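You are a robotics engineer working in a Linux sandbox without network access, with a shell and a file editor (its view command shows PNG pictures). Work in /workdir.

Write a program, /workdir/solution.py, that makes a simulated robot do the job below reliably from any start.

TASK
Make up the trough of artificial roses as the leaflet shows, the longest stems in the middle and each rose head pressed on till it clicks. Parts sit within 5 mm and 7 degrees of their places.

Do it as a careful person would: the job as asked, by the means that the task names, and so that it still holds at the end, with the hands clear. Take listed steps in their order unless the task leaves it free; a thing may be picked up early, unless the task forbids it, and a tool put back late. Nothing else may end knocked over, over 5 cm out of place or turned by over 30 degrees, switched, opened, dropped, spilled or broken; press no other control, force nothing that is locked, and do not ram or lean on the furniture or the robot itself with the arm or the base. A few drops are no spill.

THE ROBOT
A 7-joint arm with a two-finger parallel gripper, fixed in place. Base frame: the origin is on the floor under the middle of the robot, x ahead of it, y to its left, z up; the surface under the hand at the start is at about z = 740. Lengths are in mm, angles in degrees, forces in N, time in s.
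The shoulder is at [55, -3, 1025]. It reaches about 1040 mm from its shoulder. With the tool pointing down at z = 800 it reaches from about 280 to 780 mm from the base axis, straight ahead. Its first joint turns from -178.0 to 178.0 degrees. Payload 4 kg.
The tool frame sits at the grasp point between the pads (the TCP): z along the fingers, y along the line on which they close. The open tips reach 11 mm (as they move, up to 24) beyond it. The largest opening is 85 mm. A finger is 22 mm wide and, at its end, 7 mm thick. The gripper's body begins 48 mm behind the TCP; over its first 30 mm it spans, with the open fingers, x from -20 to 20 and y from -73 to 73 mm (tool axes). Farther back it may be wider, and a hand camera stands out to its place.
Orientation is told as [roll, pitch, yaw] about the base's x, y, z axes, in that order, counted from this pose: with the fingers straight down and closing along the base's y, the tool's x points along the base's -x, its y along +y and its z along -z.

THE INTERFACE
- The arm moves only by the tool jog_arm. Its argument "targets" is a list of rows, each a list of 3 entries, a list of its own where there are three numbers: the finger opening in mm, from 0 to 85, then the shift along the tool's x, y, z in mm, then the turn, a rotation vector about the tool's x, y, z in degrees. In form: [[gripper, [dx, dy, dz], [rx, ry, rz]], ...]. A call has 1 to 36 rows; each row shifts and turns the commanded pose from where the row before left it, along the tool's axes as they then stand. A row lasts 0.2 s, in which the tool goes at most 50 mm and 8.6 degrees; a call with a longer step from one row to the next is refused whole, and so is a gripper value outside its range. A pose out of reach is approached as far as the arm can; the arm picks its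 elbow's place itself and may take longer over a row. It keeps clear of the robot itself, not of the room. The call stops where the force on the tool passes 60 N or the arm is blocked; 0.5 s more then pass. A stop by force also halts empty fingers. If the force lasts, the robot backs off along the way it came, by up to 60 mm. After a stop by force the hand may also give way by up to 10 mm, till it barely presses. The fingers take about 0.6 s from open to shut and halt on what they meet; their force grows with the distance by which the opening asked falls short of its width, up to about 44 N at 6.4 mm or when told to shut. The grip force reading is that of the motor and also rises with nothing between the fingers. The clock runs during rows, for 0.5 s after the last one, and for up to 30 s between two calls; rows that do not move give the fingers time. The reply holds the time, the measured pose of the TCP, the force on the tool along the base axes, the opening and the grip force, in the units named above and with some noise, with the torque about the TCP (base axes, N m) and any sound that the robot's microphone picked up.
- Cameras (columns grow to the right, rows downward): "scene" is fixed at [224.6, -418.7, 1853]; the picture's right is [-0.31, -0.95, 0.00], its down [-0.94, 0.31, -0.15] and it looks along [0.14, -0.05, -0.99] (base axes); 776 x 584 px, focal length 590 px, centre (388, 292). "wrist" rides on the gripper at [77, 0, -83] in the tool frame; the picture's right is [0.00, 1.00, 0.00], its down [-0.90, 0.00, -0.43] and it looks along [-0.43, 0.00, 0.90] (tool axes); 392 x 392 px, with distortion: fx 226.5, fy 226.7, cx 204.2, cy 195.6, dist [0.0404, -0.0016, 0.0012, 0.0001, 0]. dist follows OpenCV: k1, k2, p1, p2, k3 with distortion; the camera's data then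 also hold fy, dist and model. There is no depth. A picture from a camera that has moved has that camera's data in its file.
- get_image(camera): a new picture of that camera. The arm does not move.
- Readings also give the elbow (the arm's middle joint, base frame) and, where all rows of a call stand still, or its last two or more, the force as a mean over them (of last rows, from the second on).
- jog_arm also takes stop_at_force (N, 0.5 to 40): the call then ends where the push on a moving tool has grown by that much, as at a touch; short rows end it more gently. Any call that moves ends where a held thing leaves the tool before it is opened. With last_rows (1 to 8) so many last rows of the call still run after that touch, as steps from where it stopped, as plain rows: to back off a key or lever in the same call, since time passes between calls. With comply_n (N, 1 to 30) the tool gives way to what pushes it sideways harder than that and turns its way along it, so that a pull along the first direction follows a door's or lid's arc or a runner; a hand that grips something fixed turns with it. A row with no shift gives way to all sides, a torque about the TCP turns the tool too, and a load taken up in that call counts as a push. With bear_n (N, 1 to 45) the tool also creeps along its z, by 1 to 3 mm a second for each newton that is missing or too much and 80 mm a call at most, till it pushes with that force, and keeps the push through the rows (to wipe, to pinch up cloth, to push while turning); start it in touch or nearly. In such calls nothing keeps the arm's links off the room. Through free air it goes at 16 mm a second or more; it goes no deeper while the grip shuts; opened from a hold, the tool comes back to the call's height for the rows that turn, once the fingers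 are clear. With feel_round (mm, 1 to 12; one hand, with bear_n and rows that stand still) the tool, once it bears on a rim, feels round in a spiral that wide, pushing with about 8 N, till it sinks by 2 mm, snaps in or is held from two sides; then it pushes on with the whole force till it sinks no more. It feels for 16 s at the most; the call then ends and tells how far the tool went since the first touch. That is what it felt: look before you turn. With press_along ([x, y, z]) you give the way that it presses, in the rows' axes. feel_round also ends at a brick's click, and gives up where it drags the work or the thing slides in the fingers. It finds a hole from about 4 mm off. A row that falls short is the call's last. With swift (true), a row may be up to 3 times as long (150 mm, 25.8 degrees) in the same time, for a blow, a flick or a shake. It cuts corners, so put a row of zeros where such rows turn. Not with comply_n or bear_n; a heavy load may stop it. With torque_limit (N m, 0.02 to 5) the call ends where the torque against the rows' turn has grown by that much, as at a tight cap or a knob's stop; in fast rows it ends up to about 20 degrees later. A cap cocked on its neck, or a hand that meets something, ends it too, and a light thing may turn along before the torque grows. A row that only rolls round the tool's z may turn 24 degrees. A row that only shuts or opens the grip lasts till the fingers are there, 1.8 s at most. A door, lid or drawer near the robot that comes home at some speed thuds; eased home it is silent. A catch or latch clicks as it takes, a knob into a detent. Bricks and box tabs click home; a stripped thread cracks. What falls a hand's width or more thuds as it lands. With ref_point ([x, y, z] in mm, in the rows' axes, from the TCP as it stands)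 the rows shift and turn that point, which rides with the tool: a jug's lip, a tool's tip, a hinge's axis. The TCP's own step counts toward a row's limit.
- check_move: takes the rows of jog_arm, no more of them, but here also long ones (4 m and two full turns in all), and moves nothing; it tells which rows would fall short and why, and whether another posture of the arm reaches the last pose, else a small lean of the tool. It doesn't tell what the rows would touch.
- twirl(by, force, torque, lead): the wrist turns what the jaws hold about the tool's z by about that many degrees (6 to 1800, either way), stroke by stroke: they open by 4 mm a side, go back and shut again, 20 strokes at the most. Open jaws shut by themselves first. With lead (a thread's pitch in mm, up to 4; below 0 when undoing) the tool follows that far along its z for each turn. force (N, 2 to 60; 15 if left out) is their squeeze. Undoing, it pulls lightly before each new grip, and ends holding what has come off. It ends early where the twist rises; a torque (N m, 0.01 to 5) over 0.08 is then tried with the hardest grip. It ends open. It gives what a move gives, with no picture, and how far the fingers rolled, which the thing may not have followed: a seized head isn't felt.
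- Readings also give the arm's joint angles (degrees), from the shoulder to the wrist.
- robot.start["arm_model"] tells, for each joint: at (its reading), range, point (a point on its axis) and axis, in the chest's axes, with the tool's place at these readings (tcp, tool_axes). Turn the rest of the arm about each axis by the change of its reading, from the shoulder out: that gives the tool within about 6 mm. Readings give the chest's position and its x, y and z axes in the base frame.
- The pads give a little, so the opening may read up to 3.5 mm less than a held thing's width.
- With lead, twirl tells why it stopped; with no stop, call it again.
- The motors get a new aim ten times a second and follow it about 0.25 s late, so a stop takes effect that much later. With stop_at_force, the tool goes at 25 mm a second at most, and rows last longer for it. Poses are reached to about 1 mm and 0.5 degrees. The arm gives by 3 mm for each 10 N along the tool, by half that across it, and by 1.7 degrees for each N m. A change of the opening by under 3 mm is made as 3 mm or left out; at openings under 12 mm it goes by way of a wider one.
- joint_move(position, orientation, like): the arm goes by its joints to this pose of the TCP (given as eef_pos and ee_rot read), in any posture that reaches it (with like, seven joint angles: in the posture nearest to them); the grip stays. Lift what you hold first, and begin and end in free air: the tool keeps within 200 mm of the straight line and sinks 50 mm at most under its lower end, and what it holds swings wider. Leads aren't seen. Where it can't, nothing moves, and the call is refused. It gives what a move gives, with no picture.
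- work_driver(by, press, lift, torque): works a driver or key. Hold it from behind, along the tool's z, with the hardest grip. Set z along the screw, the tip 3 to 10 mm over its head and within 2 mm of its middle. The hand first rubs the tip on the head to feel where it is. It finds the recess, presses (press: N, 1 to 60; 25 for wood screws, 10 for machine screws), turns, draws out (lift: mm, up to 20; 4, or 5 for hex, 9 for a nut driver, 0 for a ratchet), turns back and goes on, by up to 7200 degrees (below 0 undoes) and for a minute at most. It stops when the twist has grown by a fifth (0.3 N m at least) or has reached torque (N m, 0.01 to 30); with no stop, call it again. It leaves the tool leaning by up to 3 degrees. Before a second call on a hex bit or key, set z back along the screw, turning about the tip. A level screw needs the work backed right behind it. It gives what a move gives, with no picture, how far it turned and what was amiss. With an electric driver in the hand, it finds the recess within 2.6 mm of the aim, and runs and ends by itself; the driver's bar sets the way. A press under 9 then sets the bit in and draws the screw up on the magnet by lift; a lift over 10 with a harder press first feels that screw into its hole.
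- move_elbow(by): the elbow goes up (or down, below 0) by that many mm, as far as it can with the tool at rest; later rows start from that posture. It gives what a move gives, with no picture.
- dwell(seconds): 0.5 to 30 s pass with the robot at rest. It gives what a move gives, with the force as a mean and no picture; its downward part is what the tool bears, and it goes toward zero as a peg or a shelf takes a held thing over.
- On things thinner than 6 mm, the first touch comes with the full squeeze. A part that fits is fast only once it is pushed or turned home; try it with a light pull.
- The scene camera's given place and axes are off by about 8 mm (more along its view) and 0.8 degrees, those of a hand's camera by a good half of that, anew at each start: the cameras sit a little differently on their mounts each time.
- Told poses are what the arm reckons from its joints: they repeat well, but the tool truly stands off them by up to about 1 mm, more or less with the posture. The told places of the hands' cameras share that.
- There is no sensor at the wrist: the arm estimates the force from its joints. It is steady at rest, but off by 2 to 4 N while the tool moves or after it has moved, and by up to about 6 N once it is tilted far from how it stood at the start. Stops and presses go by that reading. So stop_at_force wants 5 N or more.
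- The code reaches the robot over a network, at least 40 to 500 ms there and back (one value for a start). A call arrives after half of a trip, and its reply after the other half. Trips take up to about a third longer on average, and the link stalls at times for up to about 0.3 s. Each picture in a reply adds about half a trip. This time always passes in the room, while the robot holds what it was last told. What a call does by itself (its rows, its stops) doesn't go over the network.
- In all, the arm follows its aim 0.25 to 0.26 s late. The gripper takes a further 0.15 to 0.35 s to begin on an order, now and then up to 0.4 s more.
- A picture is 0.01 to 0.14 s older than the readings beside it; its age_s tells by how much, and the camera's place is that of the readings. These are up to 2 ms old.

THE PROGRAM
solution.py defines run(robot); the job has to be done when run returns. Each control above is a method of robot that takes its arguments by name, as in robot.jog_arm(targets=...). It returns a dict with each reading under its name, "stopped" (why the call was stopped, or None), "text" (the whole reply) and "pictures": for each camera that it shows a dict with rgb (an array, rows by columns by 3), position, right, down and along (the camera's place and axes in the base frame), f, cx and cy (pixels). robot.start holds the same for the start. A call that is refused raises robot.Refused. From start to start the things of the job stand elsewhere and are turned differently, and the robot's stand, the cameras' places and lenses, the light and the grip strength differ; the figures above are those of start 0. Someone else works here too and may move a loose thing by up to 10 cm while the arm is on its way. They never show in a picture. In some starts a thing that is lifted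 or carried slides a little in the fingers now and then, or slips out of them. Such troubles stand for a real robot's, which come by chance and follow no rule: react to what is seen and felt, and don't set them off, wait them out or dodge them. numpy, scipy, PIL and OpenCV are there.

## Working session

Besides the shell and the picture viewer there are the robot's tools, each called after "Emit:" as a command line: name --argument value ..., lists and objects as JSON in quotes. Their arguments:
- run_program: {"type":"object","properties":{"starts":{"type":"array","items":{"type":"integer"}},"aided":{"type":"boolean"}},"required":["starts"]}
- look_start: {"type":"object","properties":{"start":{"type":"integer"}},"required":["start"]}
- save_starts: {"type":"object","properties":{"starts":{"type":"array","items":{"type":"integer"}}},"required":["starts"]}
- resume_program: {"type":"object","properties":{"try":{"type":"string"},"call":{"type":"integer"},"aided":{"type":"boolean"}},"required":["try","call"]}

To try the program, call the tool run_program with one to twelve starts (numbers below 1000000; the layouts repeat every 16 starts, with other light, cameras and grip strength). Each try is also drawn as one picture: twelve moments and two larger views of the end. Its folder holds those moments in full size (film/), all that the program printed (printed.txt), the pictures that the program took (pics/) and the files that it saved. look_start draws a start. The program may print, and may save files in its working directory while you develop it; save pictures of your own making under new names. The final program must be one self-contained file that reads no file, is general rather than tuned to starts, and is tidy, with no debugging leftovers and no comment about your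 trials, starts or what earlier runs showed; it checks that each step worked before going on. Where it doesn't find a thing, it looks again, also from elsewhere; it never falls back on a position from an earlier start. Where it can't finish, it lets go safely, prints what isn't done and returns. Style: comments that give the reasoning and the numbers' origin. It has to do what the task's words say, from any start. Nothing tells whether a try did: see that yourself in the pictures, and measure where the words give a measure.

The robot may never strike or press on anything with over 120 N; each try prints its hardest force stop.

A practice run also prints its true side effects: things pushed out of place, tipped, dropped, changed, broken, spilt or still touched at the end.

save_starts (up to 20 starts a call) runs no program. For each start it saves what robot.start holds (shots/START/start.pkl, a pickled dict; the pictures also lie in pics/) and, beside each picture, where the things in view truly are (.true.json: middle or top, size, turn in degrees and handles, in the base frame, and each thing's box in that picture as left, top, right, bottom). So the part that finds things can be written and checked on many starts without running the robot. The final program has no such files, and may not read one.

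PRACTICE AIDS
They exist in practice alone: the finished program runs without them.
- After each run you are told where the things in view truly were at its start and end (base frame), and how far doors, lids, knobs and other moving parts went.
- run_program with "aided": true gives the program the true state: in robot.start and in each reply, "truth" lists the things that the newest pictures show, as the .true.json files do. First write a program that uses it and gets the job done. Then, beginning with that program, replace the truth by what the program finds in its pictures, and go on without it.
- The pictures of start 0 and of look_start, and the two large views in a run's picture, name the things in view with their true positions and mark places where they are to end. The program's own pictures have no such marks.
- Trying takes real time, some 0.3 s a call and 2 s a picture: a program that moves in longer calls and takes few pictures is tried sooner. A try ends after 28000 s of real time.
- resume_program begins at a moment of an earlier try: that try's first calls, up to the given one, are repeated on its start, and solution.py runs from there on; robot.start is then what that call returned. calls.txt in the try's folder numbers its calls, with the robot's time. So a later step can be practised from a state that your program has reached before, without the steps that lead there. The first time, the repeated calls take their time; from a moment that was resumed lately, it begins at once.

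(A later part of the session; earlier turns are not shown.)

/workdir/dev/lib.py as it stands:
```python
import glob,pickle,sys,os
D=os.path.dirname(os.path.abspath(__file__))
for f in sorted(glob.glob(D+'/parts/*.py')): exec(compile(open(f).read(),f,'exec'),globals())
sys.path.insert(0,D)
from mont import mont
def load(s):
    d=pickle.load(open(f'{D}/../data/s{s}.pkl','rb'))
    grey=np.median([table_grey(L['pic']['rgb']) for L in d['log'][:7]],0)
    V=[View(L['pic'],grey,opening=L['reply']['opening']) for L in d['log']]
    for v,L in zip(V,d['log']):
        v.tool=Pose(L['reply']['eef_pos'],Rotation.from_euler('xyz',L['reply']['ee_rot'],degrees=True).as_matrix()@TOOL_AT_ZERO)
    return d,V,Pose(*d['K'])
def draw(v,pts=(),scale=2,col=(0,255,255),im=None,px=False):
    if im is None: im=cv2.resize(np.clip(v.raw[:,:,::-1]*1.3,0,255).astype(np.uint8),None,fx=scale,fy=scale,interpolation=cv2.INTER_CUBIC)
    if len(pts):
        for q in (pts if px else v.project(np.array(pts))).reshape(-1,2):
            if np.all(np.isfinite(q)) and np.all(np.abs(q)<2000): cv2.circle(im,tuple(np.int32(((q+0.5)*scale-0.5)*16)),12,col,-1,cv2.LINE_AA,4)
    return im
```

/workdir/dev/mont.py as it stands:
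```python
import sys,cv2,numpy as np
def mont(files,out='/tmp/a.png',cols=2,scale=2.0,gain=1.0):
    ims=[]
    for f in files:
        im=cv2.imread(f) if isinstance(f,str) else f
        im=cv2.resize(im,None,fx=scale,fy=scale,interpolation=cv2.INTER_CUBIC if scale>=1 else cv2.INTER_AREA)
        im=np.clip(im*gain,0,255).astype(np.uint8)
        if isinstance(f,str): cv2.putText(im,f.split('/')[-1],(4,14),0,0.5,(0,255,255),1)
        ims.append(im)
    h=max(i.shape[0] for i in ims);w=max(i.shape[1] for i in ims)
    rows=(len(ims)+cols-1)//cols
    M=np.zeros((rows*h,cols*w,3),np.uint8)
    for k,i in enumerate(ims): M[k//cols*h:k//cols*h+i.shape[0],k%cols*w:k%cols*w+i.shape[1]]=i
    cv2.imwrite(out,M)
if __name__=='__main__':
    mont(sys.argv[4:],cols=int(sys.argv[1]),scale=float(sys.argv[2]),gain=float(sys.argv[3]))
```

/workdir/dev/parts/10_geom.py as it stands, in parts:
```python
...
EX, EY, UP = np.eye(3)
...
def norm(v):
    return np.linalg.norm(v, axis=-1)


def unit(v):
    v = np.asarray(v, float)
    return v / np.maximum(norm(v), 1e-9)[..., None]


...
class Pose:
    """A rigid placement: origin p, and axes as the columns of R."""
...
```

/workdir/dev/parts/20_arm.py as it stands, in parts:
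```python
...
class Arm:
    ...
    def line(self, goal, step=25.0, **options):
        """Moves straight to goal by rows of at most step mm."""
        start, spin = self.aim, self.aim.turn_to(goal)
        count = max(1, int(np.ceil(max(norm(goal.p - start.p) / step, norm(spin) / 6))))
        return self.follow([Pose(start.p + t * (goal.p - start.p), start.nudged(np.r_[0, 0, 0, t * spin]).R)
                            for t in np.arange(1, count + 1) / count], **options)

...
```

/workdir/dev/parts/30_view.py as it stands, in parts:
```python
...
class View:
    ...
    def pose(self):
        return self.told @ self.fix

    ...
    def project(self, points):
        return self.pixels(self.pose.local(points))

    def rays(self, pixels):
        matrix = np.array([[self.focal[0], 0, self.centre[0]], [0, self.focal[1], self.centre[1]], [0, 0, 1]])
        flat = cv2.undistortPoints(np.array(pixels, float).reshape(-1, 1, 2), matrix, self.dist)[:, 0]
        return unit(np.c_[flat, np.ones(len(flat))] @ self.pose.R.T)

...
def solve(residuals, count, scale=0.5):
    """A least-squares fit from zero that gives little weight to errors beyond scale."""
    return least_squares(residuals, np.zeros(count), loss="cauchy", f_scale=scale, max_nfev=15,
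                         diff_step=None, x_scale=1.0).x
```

```bash
cd /workdir; cat > /tmp/m.py <<'E'
import sys; sys.path.insert(0,'/workdir/dev')
from lib import *
d,V,K=load(1008)
print(len(V))
mont([draw(v,scale=1) for v in V[1:]],cols=5,scale=0.9)
for t in d['start']['truth']: print({k:(np.round(v,1).tolist() if not isinstance(v,(str,dict)) else v) for k,v in t.items() if k!='box'})
E
python3 /tmp/m.py | cut -c1-260
```

```text
22
{'name': 'moss block', 'centre': [409.0, -344.0, 774.0], 'size': [149.0, 50.0, 50.0], 'yaw': -150.0, 'tilt': 0, 'foot_top_z': [749.0, 799.0]}
{'name': 'moss block', 'centre': [447.0, -582.0, 774.0], 'size': [149.0, 50.0, 50.0], 'yaw': -135.0, 'tilt': 0, 'foot_top_z': [749.0, 799.0]}
{'name': 'short stem', 'centre': [530.0, -113.0, 815.0], 'size': [39.0, 37.0, 125.0], 'yaw': -135.0, 'tilt': 0, 'foot_top_z': [753.0, 878.0]}
{'name': 'medium stem', 'centre': [585.0, -167.0, 831.0], 'size': [39.0, 37.0, 155.0], 'yaw': -135.0, 'tilt': 2, 'foot_top_z': [752.0, 909.0]}
{'name': 'long stem', 'centre': [717.0, -339.0, 764.0], 'size': [39.0, 37.0, 185.0], 'yaw': 69.0, 'tilt': 101, 'foot_top_z': [726.0, 802.0]}
{'name': 'long stem', 'centre': [532.0, -219.0, 846.0], 'size': [39.0, 37.0, 185.0], 'yaw': -135.0, 'tilt': 2, 'foot_top_z': [752.0, 939.0]}
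{'name': 'medium stem', 'centre': [693.0, -235.0, 767.0], 'size': [39.0, 37.0, 155.0], 'yaw': -20.0, 'tilt': 74, 'foot_top_z': [722.0, 812.0]}
{'name': 'short stem', 'centre': [477.0, -166.0, 815.0], 'size': [39.0, 37.0, 125.0], 'yaw': -135.0, 'tilt': 0, 'foot_top_z': [753.0, 878.0]}
{'name': 'yellow rose head', 'centre': [219.0, -530.0, 787.0], 'size': [44.0, 44.0, 44.0], 'yaw': -135.0, 'tilt': 0, 'foot_top_z': [765.0, 809.0]}
{'name': 'pink rose head', 'centre': [223.0, -640.0, 787.0], 'size': [44.0, 44.0, 44.0], 'yaw': -135.0, 'tilt': 0, 'foot_top_z': [765.0, 809.0]}
{'name': 'white rose head', 'centre': [163.0, -474.0, 787.0], 'size': [44.0, 44.0, 44.0], 'yaw': -135.0, 'tilt': 0, 'foot_top_z': [765.0, 809.0]}
{'name': 'white rose head', 'centre': [166.0, -583.0, 787.0], 'size': [44.0, 44.0, 44.0], 'yaw': -135.0, 'tilt': 0, 'foot_top_z': [765.0, 809.0]}
{'name': 'pink rose head', 'centre': [109.0, -527.0, 787.0], 'size': [44.0, 44.0, 44.0], 'yaw': -135.0, 'tilt': 0, 'foot_top_z': [765.0, 809.0]}
{'name': 'yellow rose head', 'centre': [276.0, -587.0, 787.0], 'size': [44.0, 44.0, 44.0], 'yaw': -135.0, 'tilt': 0, 'foot_top_z': [765.0, 809.0]}
{'name': 'flower kit board', 'centre': [414.0, -414.0, 758.0], 'size': [660.0, 340.0, 37.0], 'yaw': -135.0, 'tilt': 0, 'foot_top_z': [740.0, 777.0]}
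```

View /tmp/a.png

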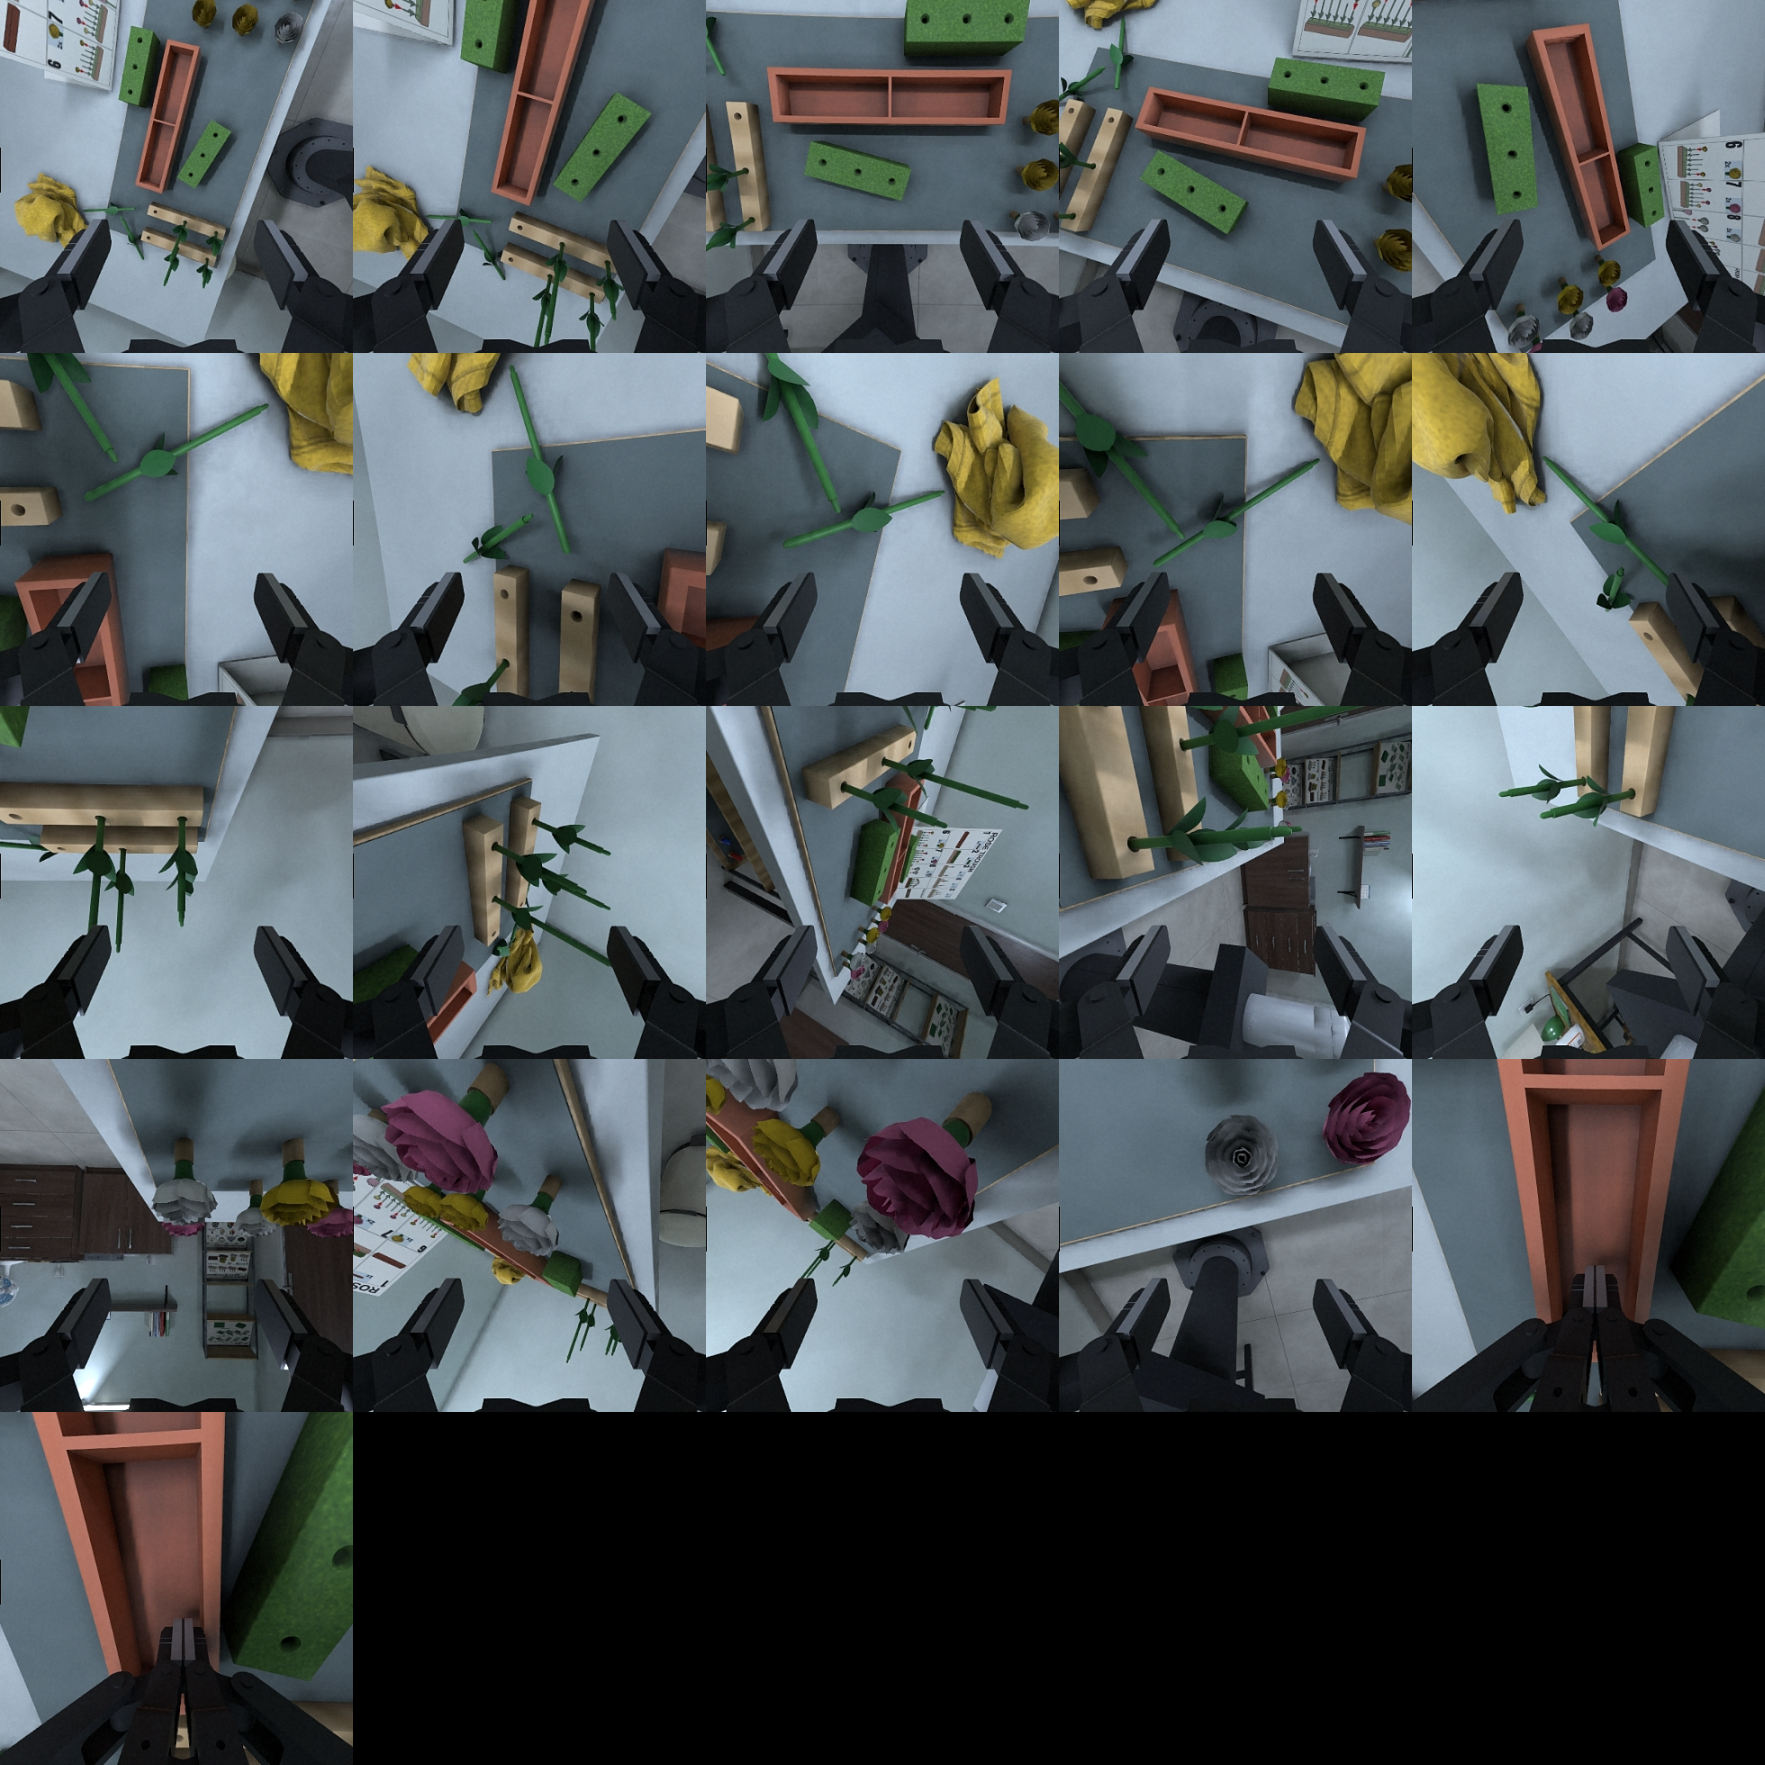

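```bash
cd /workdir; cat /tmp/tab.py; cat > /tmp/m.py <<'E'
import sys; sys.path.insert(0,'/workdir/dev')
from lib import *
d,V,K=load(1008)
res=pickle.load(open('/tmp/cal.pkl','rb'))
fix=Pose(*res[8][:2])
for v in V: v.fix=fix; v.masks={}
# resample views on a plane through the stem axis
def strip(v,a,b,half=30,ext=15,s=4):
    z=unit(b-a); x=unit(np.cross(z,v.pose.p-(a+b)/2))
    L=norm(b-a)
    t,w=np.meshgrid(np.arange(-ext,L+ext,1/s),np.arange(-half,half,1/s))
    px=v.project(a+t[...,None]*z+w[...,None]*x).astype(np.float32)
    im=cv2.remap(np.clip(v.raw[:,:,::-1]*1.6,0,255).astype(np.uint8),px[...,0],px[...,1],cv2.INTER_CUBIC)
    for k in range(0,int(L)+1,10): cv2.line(im,((k+ext)*s,0),((k+ext)*s,10 if k%50 else 25),(0,255,255),1)
    for k in range(-half,half,10): cv2.line(im,(0,(k+half)*s),(10,(k+half)*s),(0,255,255),1)
    return im
def tri(obs):
    A=np.zeros((3,3));B=np.zeros(3)
    for v,q in obs:
        r=v.rays([q])[0]; M=np.eye(3)-np.outer(r,r); A+=M;B+=M@v.pose.p
    return np.linalg.solve(A,B)
f=lambda x,y,c,r:((x-c*353)/0.9,(y-r*353)/0.9)
a=tri([(V[6],f(86,498,0,1)),(V[7],f(568,551,1,1)),(V[8],f(784,545,2,1)),(V[9],f(1155,563,3,1))])
b=tri([(V[6],f(267,406,0,1)),(V[7],f(513,366,1,1)),(V[8],f(943,494,2,1)),(V[9],f(1318,461,3,1)),(V[10],f(1546,458,4,1))])
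print(a,b,norm(b-a))
ims=[strip(v,a,b) for v in V[6:11]]
a=K((-220,-188,13));
print(a)
ims+=[strip(v,a,a+125*UP) for v in V[11:16]]
mont(ims,cols=2,scale=1)
E
python3 /tmp/m.py
```

```text
import json,pickle,numpy as np,sys
for i in map(int,sys.argv[1:]):
    th=json.load(open(f'shots/{i}/pics/000_scene.true.json'))['things']
    th2=json.load(open(f'shots/{i}/pics/000_wrist.true.json'))['things']
    th+= [t for t in th2 if not any(t['centre']==u['centre'] for u in th)]
    d=pickle.load(open(f'shots/{i}/start.pkl','rb'))
    hs=[t for t in th if 'head' in t['name']]
    yaw=hs[0]['yaw']
    a=np.radians(yaw); z0=hs[0]['foot_top_z'][0]-25
    R=np.array([[np.cos(a),np.sin(a)],[-np.sin(a),np.cos(a)]])
    c=np.mean([t['centre'][:2] for t in hs],0)-R.T@[257.5,-106.5]
    print('---',i,'trough',c.round(),yaw,z0,'eef',d['eef_pos'],'robot',(R@(-c)).round(),'cam',d['pictures']['scene']['position'].round(), len(th),len(hs))
    for t in th:
        if 'trough' in t['name'] or 'board' in t['name']: continue
        if 'head' in t['name'] and t['tilt']<3: continue
        if 'stem' in t['name'] and t['tilt']<10: continue
        p=R@(np.array(t['centre'][:2])-c)
        print('   %-12s'%t['name'],p.round(),t['centre'][2]-z0,'yaw',(t['yaw']-yaw+180)%360-180,'tilt',t['tilt'])
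[ 631.02400195 -308.59089811  777.24771317] [ 798.43785064 -370.73038193  742.35065729] 181.95196259273777
[ 472.68095202 -161.56064265  753.        ]
```

View /tmp/a.png

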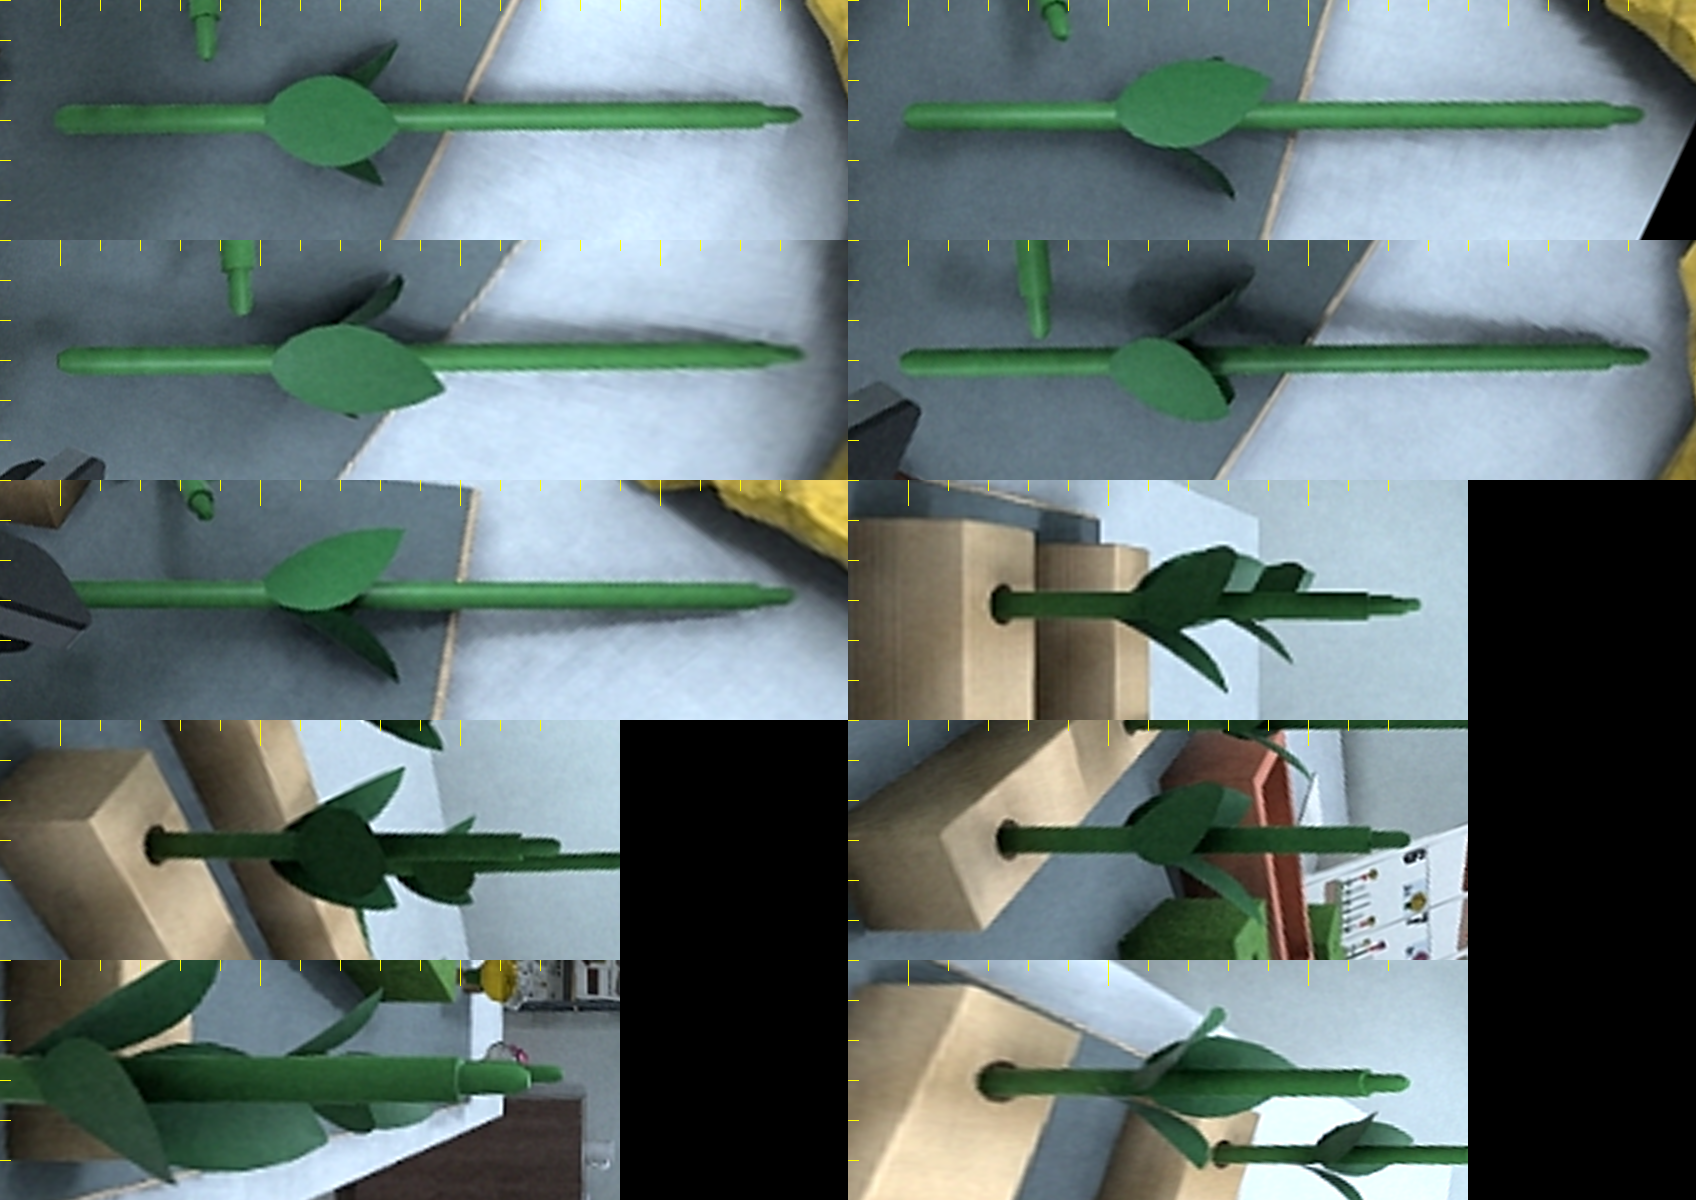

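```bash
cd /workdir; cat > /tmp/m.py <<'E'
import sys; sys.path.insert(0,'/workdir/dev')
from lib import *
d,V,K=load(1008)
res=pickle.load(open('/tmp/cal.pkl','rb'))
fix=Pose(*res[8][:2])
for v in V: v.fix=fix; v.masks={}
def strip(v,a,b,half=30,ext=10,s=6):
    z=unit(b-a); x=unit(np.cross(z,v.pose.p-(a+b)/2))
    L=norm(b-a)
    t,w=np.meshgrid(np.arange(-ext,L+ext,1/s),np.arange(-half,half,1/s))
    px=v.project(a+t[...,None]*z+w[...,None]*x).astype(np.float32)
    im=cv2.remap(np.clip(v.raw[:,:,::-1]*1.8,0,255).astype(np.uint8),px[...,0],px[...,1],cv2.INTER_CUBIC)
    for k in range(0,int(L)+1,10): cv2.line(im,((k+ext)*s,0),((k+ext)*s,10 if k%50 else 25),(0,255,255),1)
    for k in range(-half,half,10): cv2.line(im,(0,(k+half)*s),(10,(k+half)*s),(0,255,255),1)
    return im
ims=[]
for c,vs in (((163,-474),(16,17,19)),((219,-530),(16,18)),((109,-527),(17,18,19))):
    a=np.r_[c,749.]
    ims+=[strip(V[i],a,a+60*UP) for i in vs]
def top(v,c,s=6):
    x,y=np.meshgrid(np.arange(-40,40,1/s),np.arange(-30,30,1/s))
    px=v.project(np.stack([x+c[0],y+c[1],x*0+c[2]],-1)).astype(np.float32)
    return cv2.remap(np.clip(v.raw[:,:,::-1]*1.8,0,255).astype(np.uint8),px[...,0],px[...,1],cv2.INTER_CUBIC)
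ims.append(top(V[19],(163,-474,800)))
mont(ims,cols=3,scale=1)
E
python3 /tmp/m.py; python3 /tmp/tab.py 0 1 2 3 4 5 6 7 8 9 10 11 12 13 14 15
```

```text
--- 0 trough [ 450. -521.] -135.0 740.0 eef [269.1, -379.7, 1019.8] robot [ -50. -687.] cam [ 225. -419. 1853.] 16 6
   moss block   [ -56. -104.] 34.0 yaw 28.0 tilt 0
   moss block   [95. 91.] 34.0 yaw 0.0 tilt 0
--- 1 trough [ 450. -379.] -135.0 740.0 eef [301.7, -346.6, 1048.5] robot [  50. -587.] cam [ 236. -169. 1844.] 16 6
   moss block   [-95.  91.] 34.0 yaw 0.0 tilt 0
   moss block   [95. 91.] 34.0 yaw 0.0 tilt 0
--- 2 trough [ 521. -379.] -135.0 740.0 eef [287.1, -344.8, 1083.7] robot [ 100. -636.] cam [ 167. -302. 1830.] 16 6
   moss block   [ -83. -151.] 34.0 yaw 159.0 tilt 0
   moss block   [-23. 207.] 25.0 yaw 16.0 tilt 0
--- 3 trough [ 485. -485.] -135.0 740.0 eef [500.5, -210.8, 1049.5] robot [  -0. -686.] cam [ 113. -496. 1837.] 16 6
   moss block   [ -46. -144.] 34.0 yaw 116.0 tilt 0
   moss block   [95. 91.] 34.0 yaw 0.0 tilt 0
   short stem   [-381. -189.] 16.0 yaw -137.0 tilt 81
   short stem   [-164. -156.] 25.0 yaw -37.0 tilt 81
--- 4 trough [ 485. -415.] -135.0 740.0 eef [108.2, -447.0, 1041.5] robot [  50. -636.] cam [ 282. -120. 1816.] 14 6
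   moss block   [  40. -126.] 34.0 yaw 91.0 tilt 0
   moss block   [-46. 173.] 30.0 yaw -124.0 tilt 4
   long stem    [-293.   83.] 18.0 yaw 19.0 tilt 101
   medium stem  [-295.   19.] 27.0 yaw 121.0 tilt 90
   short stem   [-196. -188.] 24.0 yaw 157.0 tilt 78
--- 5 trough [ 379. -521.] -135.0 740.0 eef [90.1, -426.3, 1029.4] robot [-100. -636.] cam [-155. -324. 2199.] 16 6
   moss block   [  -8. -140.] 34.0 yaw -11.0 tilt 0
   moss block   [95. 92.] 34.0 yaw 0.0 tilt 0
   short stem   [-394. -158.] 11.0 yaw 93.0 tilt 81
   medium stem  [-336. -243.] 18.0 yaw -65.0 tilt 88
   medium stem  [-283.   21.] 27.0 yaw 18.0 tilt 81
   short stem   [-166. -176.] 25.0 yaw 31.0 tilt 81
--- 6 trough [ 415. -485.] -135.0 740.0 eef [305.2, -343.8, 1058.1] robot [ -50. -636.] cam [ 183.  -67. 2132.] 16 6
   moss block   [-95.  91.] 34.0 yaw 0.0 tilt 0
   moss block   [95. 91.] 34.0 yaw 0.0 tilt 0
   medium stem  [-291.  110.] 20.0 yaw 21.0 tilt 105
--- 7 trough [ 379. -450.] -135.0 740.0 eef [139.3, -438.5, 1074.8] robot [ -50. -586.] cam [-501. -431. 1424.] 16 6
   moss block   [  50. -142.] 34.0 yaw 21.0 tilt 0
   moss block   [95. 92.] 34.0 yaw 0.0 tilt 0
--- 8 trough [ 450. -450.] -135.0 740.0 eef [542.4, -33.9, 1005.7] robot [  -0. -636.] cam [ 123. -330. 1842.] 15 6
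   moss block   [ -46. -104.] 34.0 yaw -15.0 tilt 0
   moss block   [95. 91.] 34.0 yaw 0.0 tilt 0
   long stem    [-267.  110.] 24.0 yaw -156.0 tilt 101
   medium stem  [-324.   20.] 27.0 yaw 115.0 tilt 74
--- 9 trough [ 379. -521.] -135.0 740.0 eef [453.7, -291.5, 1003.5] robot [-100. -636.] cam [ -50. -578. 1803.] 16 6
   moss block   [ 82. -84.] 34.0 yaw -8.0 tilt 0
   moss block   [-27. 146.] 32.0 yaw 127.0 tilt 5
   short stem   [-351. -187.] 16.0 yaw -180.0 tilt 81
--- 10 trough [ 536. -100.] -90.0 740.0 eef [513.5, -127.4, 1004.0] robot [-100. -536.] cam [ 241. -294. 1850.] 16 6
   moss block   [ -95. -104.] 34.0 yaw -6.0 tilt 0
   moss block   [95. 92.] 34.0 yaw 0.0 tilt 0
   long stem    [-269.   97.] 24.0 yaw -159.0 tilt 101
--- 11 trough [ 379. -379.] -135.0 740.0 eef [455.6, -61.1, 1071.4] robot [  -0. -536.] cam [ -74.  -36. 2137.] 16 6
   moss block   [-118. -131.] 34.0 yaw 73.0 tilt 0
   moss block   [-76. 149.] 30.0 yaw 8.0 tilt 14
--- 12 trough [ 379. -450.] -135.0 740.0 eef [138.8, -438.2, 1005.5] robot [ -50. -586.] cam [ 361. -101. 1835.] 16 6
   moss block   [-122.  142.] 30.0 yaw 4.0 tilt 15
   moss block   [95. 92.] 34.0 yaw 0.0 tilt 0
   long stem    [-336.   68.] 18.0 yaw 44.0 tilt 101
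   long stem    [-271.  -31.] 43.0 yaw -122.0 tilt 90
   medium stem  [-380.  -16.] 14.0 yaw 50.0 tilt 81
   short stem   [-165. -165.] 25.0 yaw -152.0 tilt 81
--- 13 trough [ 450. -379.] -135.0 740.0 eef [214.2, -407.0, 1071.6] robot [  50. -587.] cam [ 429.  464. 1409.] 16 6
   moss block   [ -40. -156.] 34.0 yaw -171.0 tilt 0
   moss block   [  3. 218.] 25.0 yaw -19.0 tilt 0
   long stem    [-298.   84.] 24.0 yaw -121.0 tilt 101
   medium stem  [-325.   16.] 27.0 yaw -5.0 tilt 81
--- 14 trough [ 450. -450.] -135.0 740.0 eef [272.8, -369.9, 1017.2] robot [   0. -637.] cam [ 210. -297. 1844.] 16 6
   moss block   [ -17. -144.] 34.0 yaw -72.0 tilt 0
   moss block   [-80. 167.] 30.0 yaw -52.0 tilt 4
   long stem    [-185.  -61.] 19.0 yaw -4.0 tilt 96
--- 15 trough [ 485. -415.] -135.0 740.0 eef [242.1, -391.4, 1035.2] robot [  50. -636.] cam [ 171. -352. 1852.] 16 6
   moss block   [  11. -145.] 34.0 yaw 143.0 tilt 0
   moss block   [-46. 144.] 32.0 yaw 95.0 tilt 5
```

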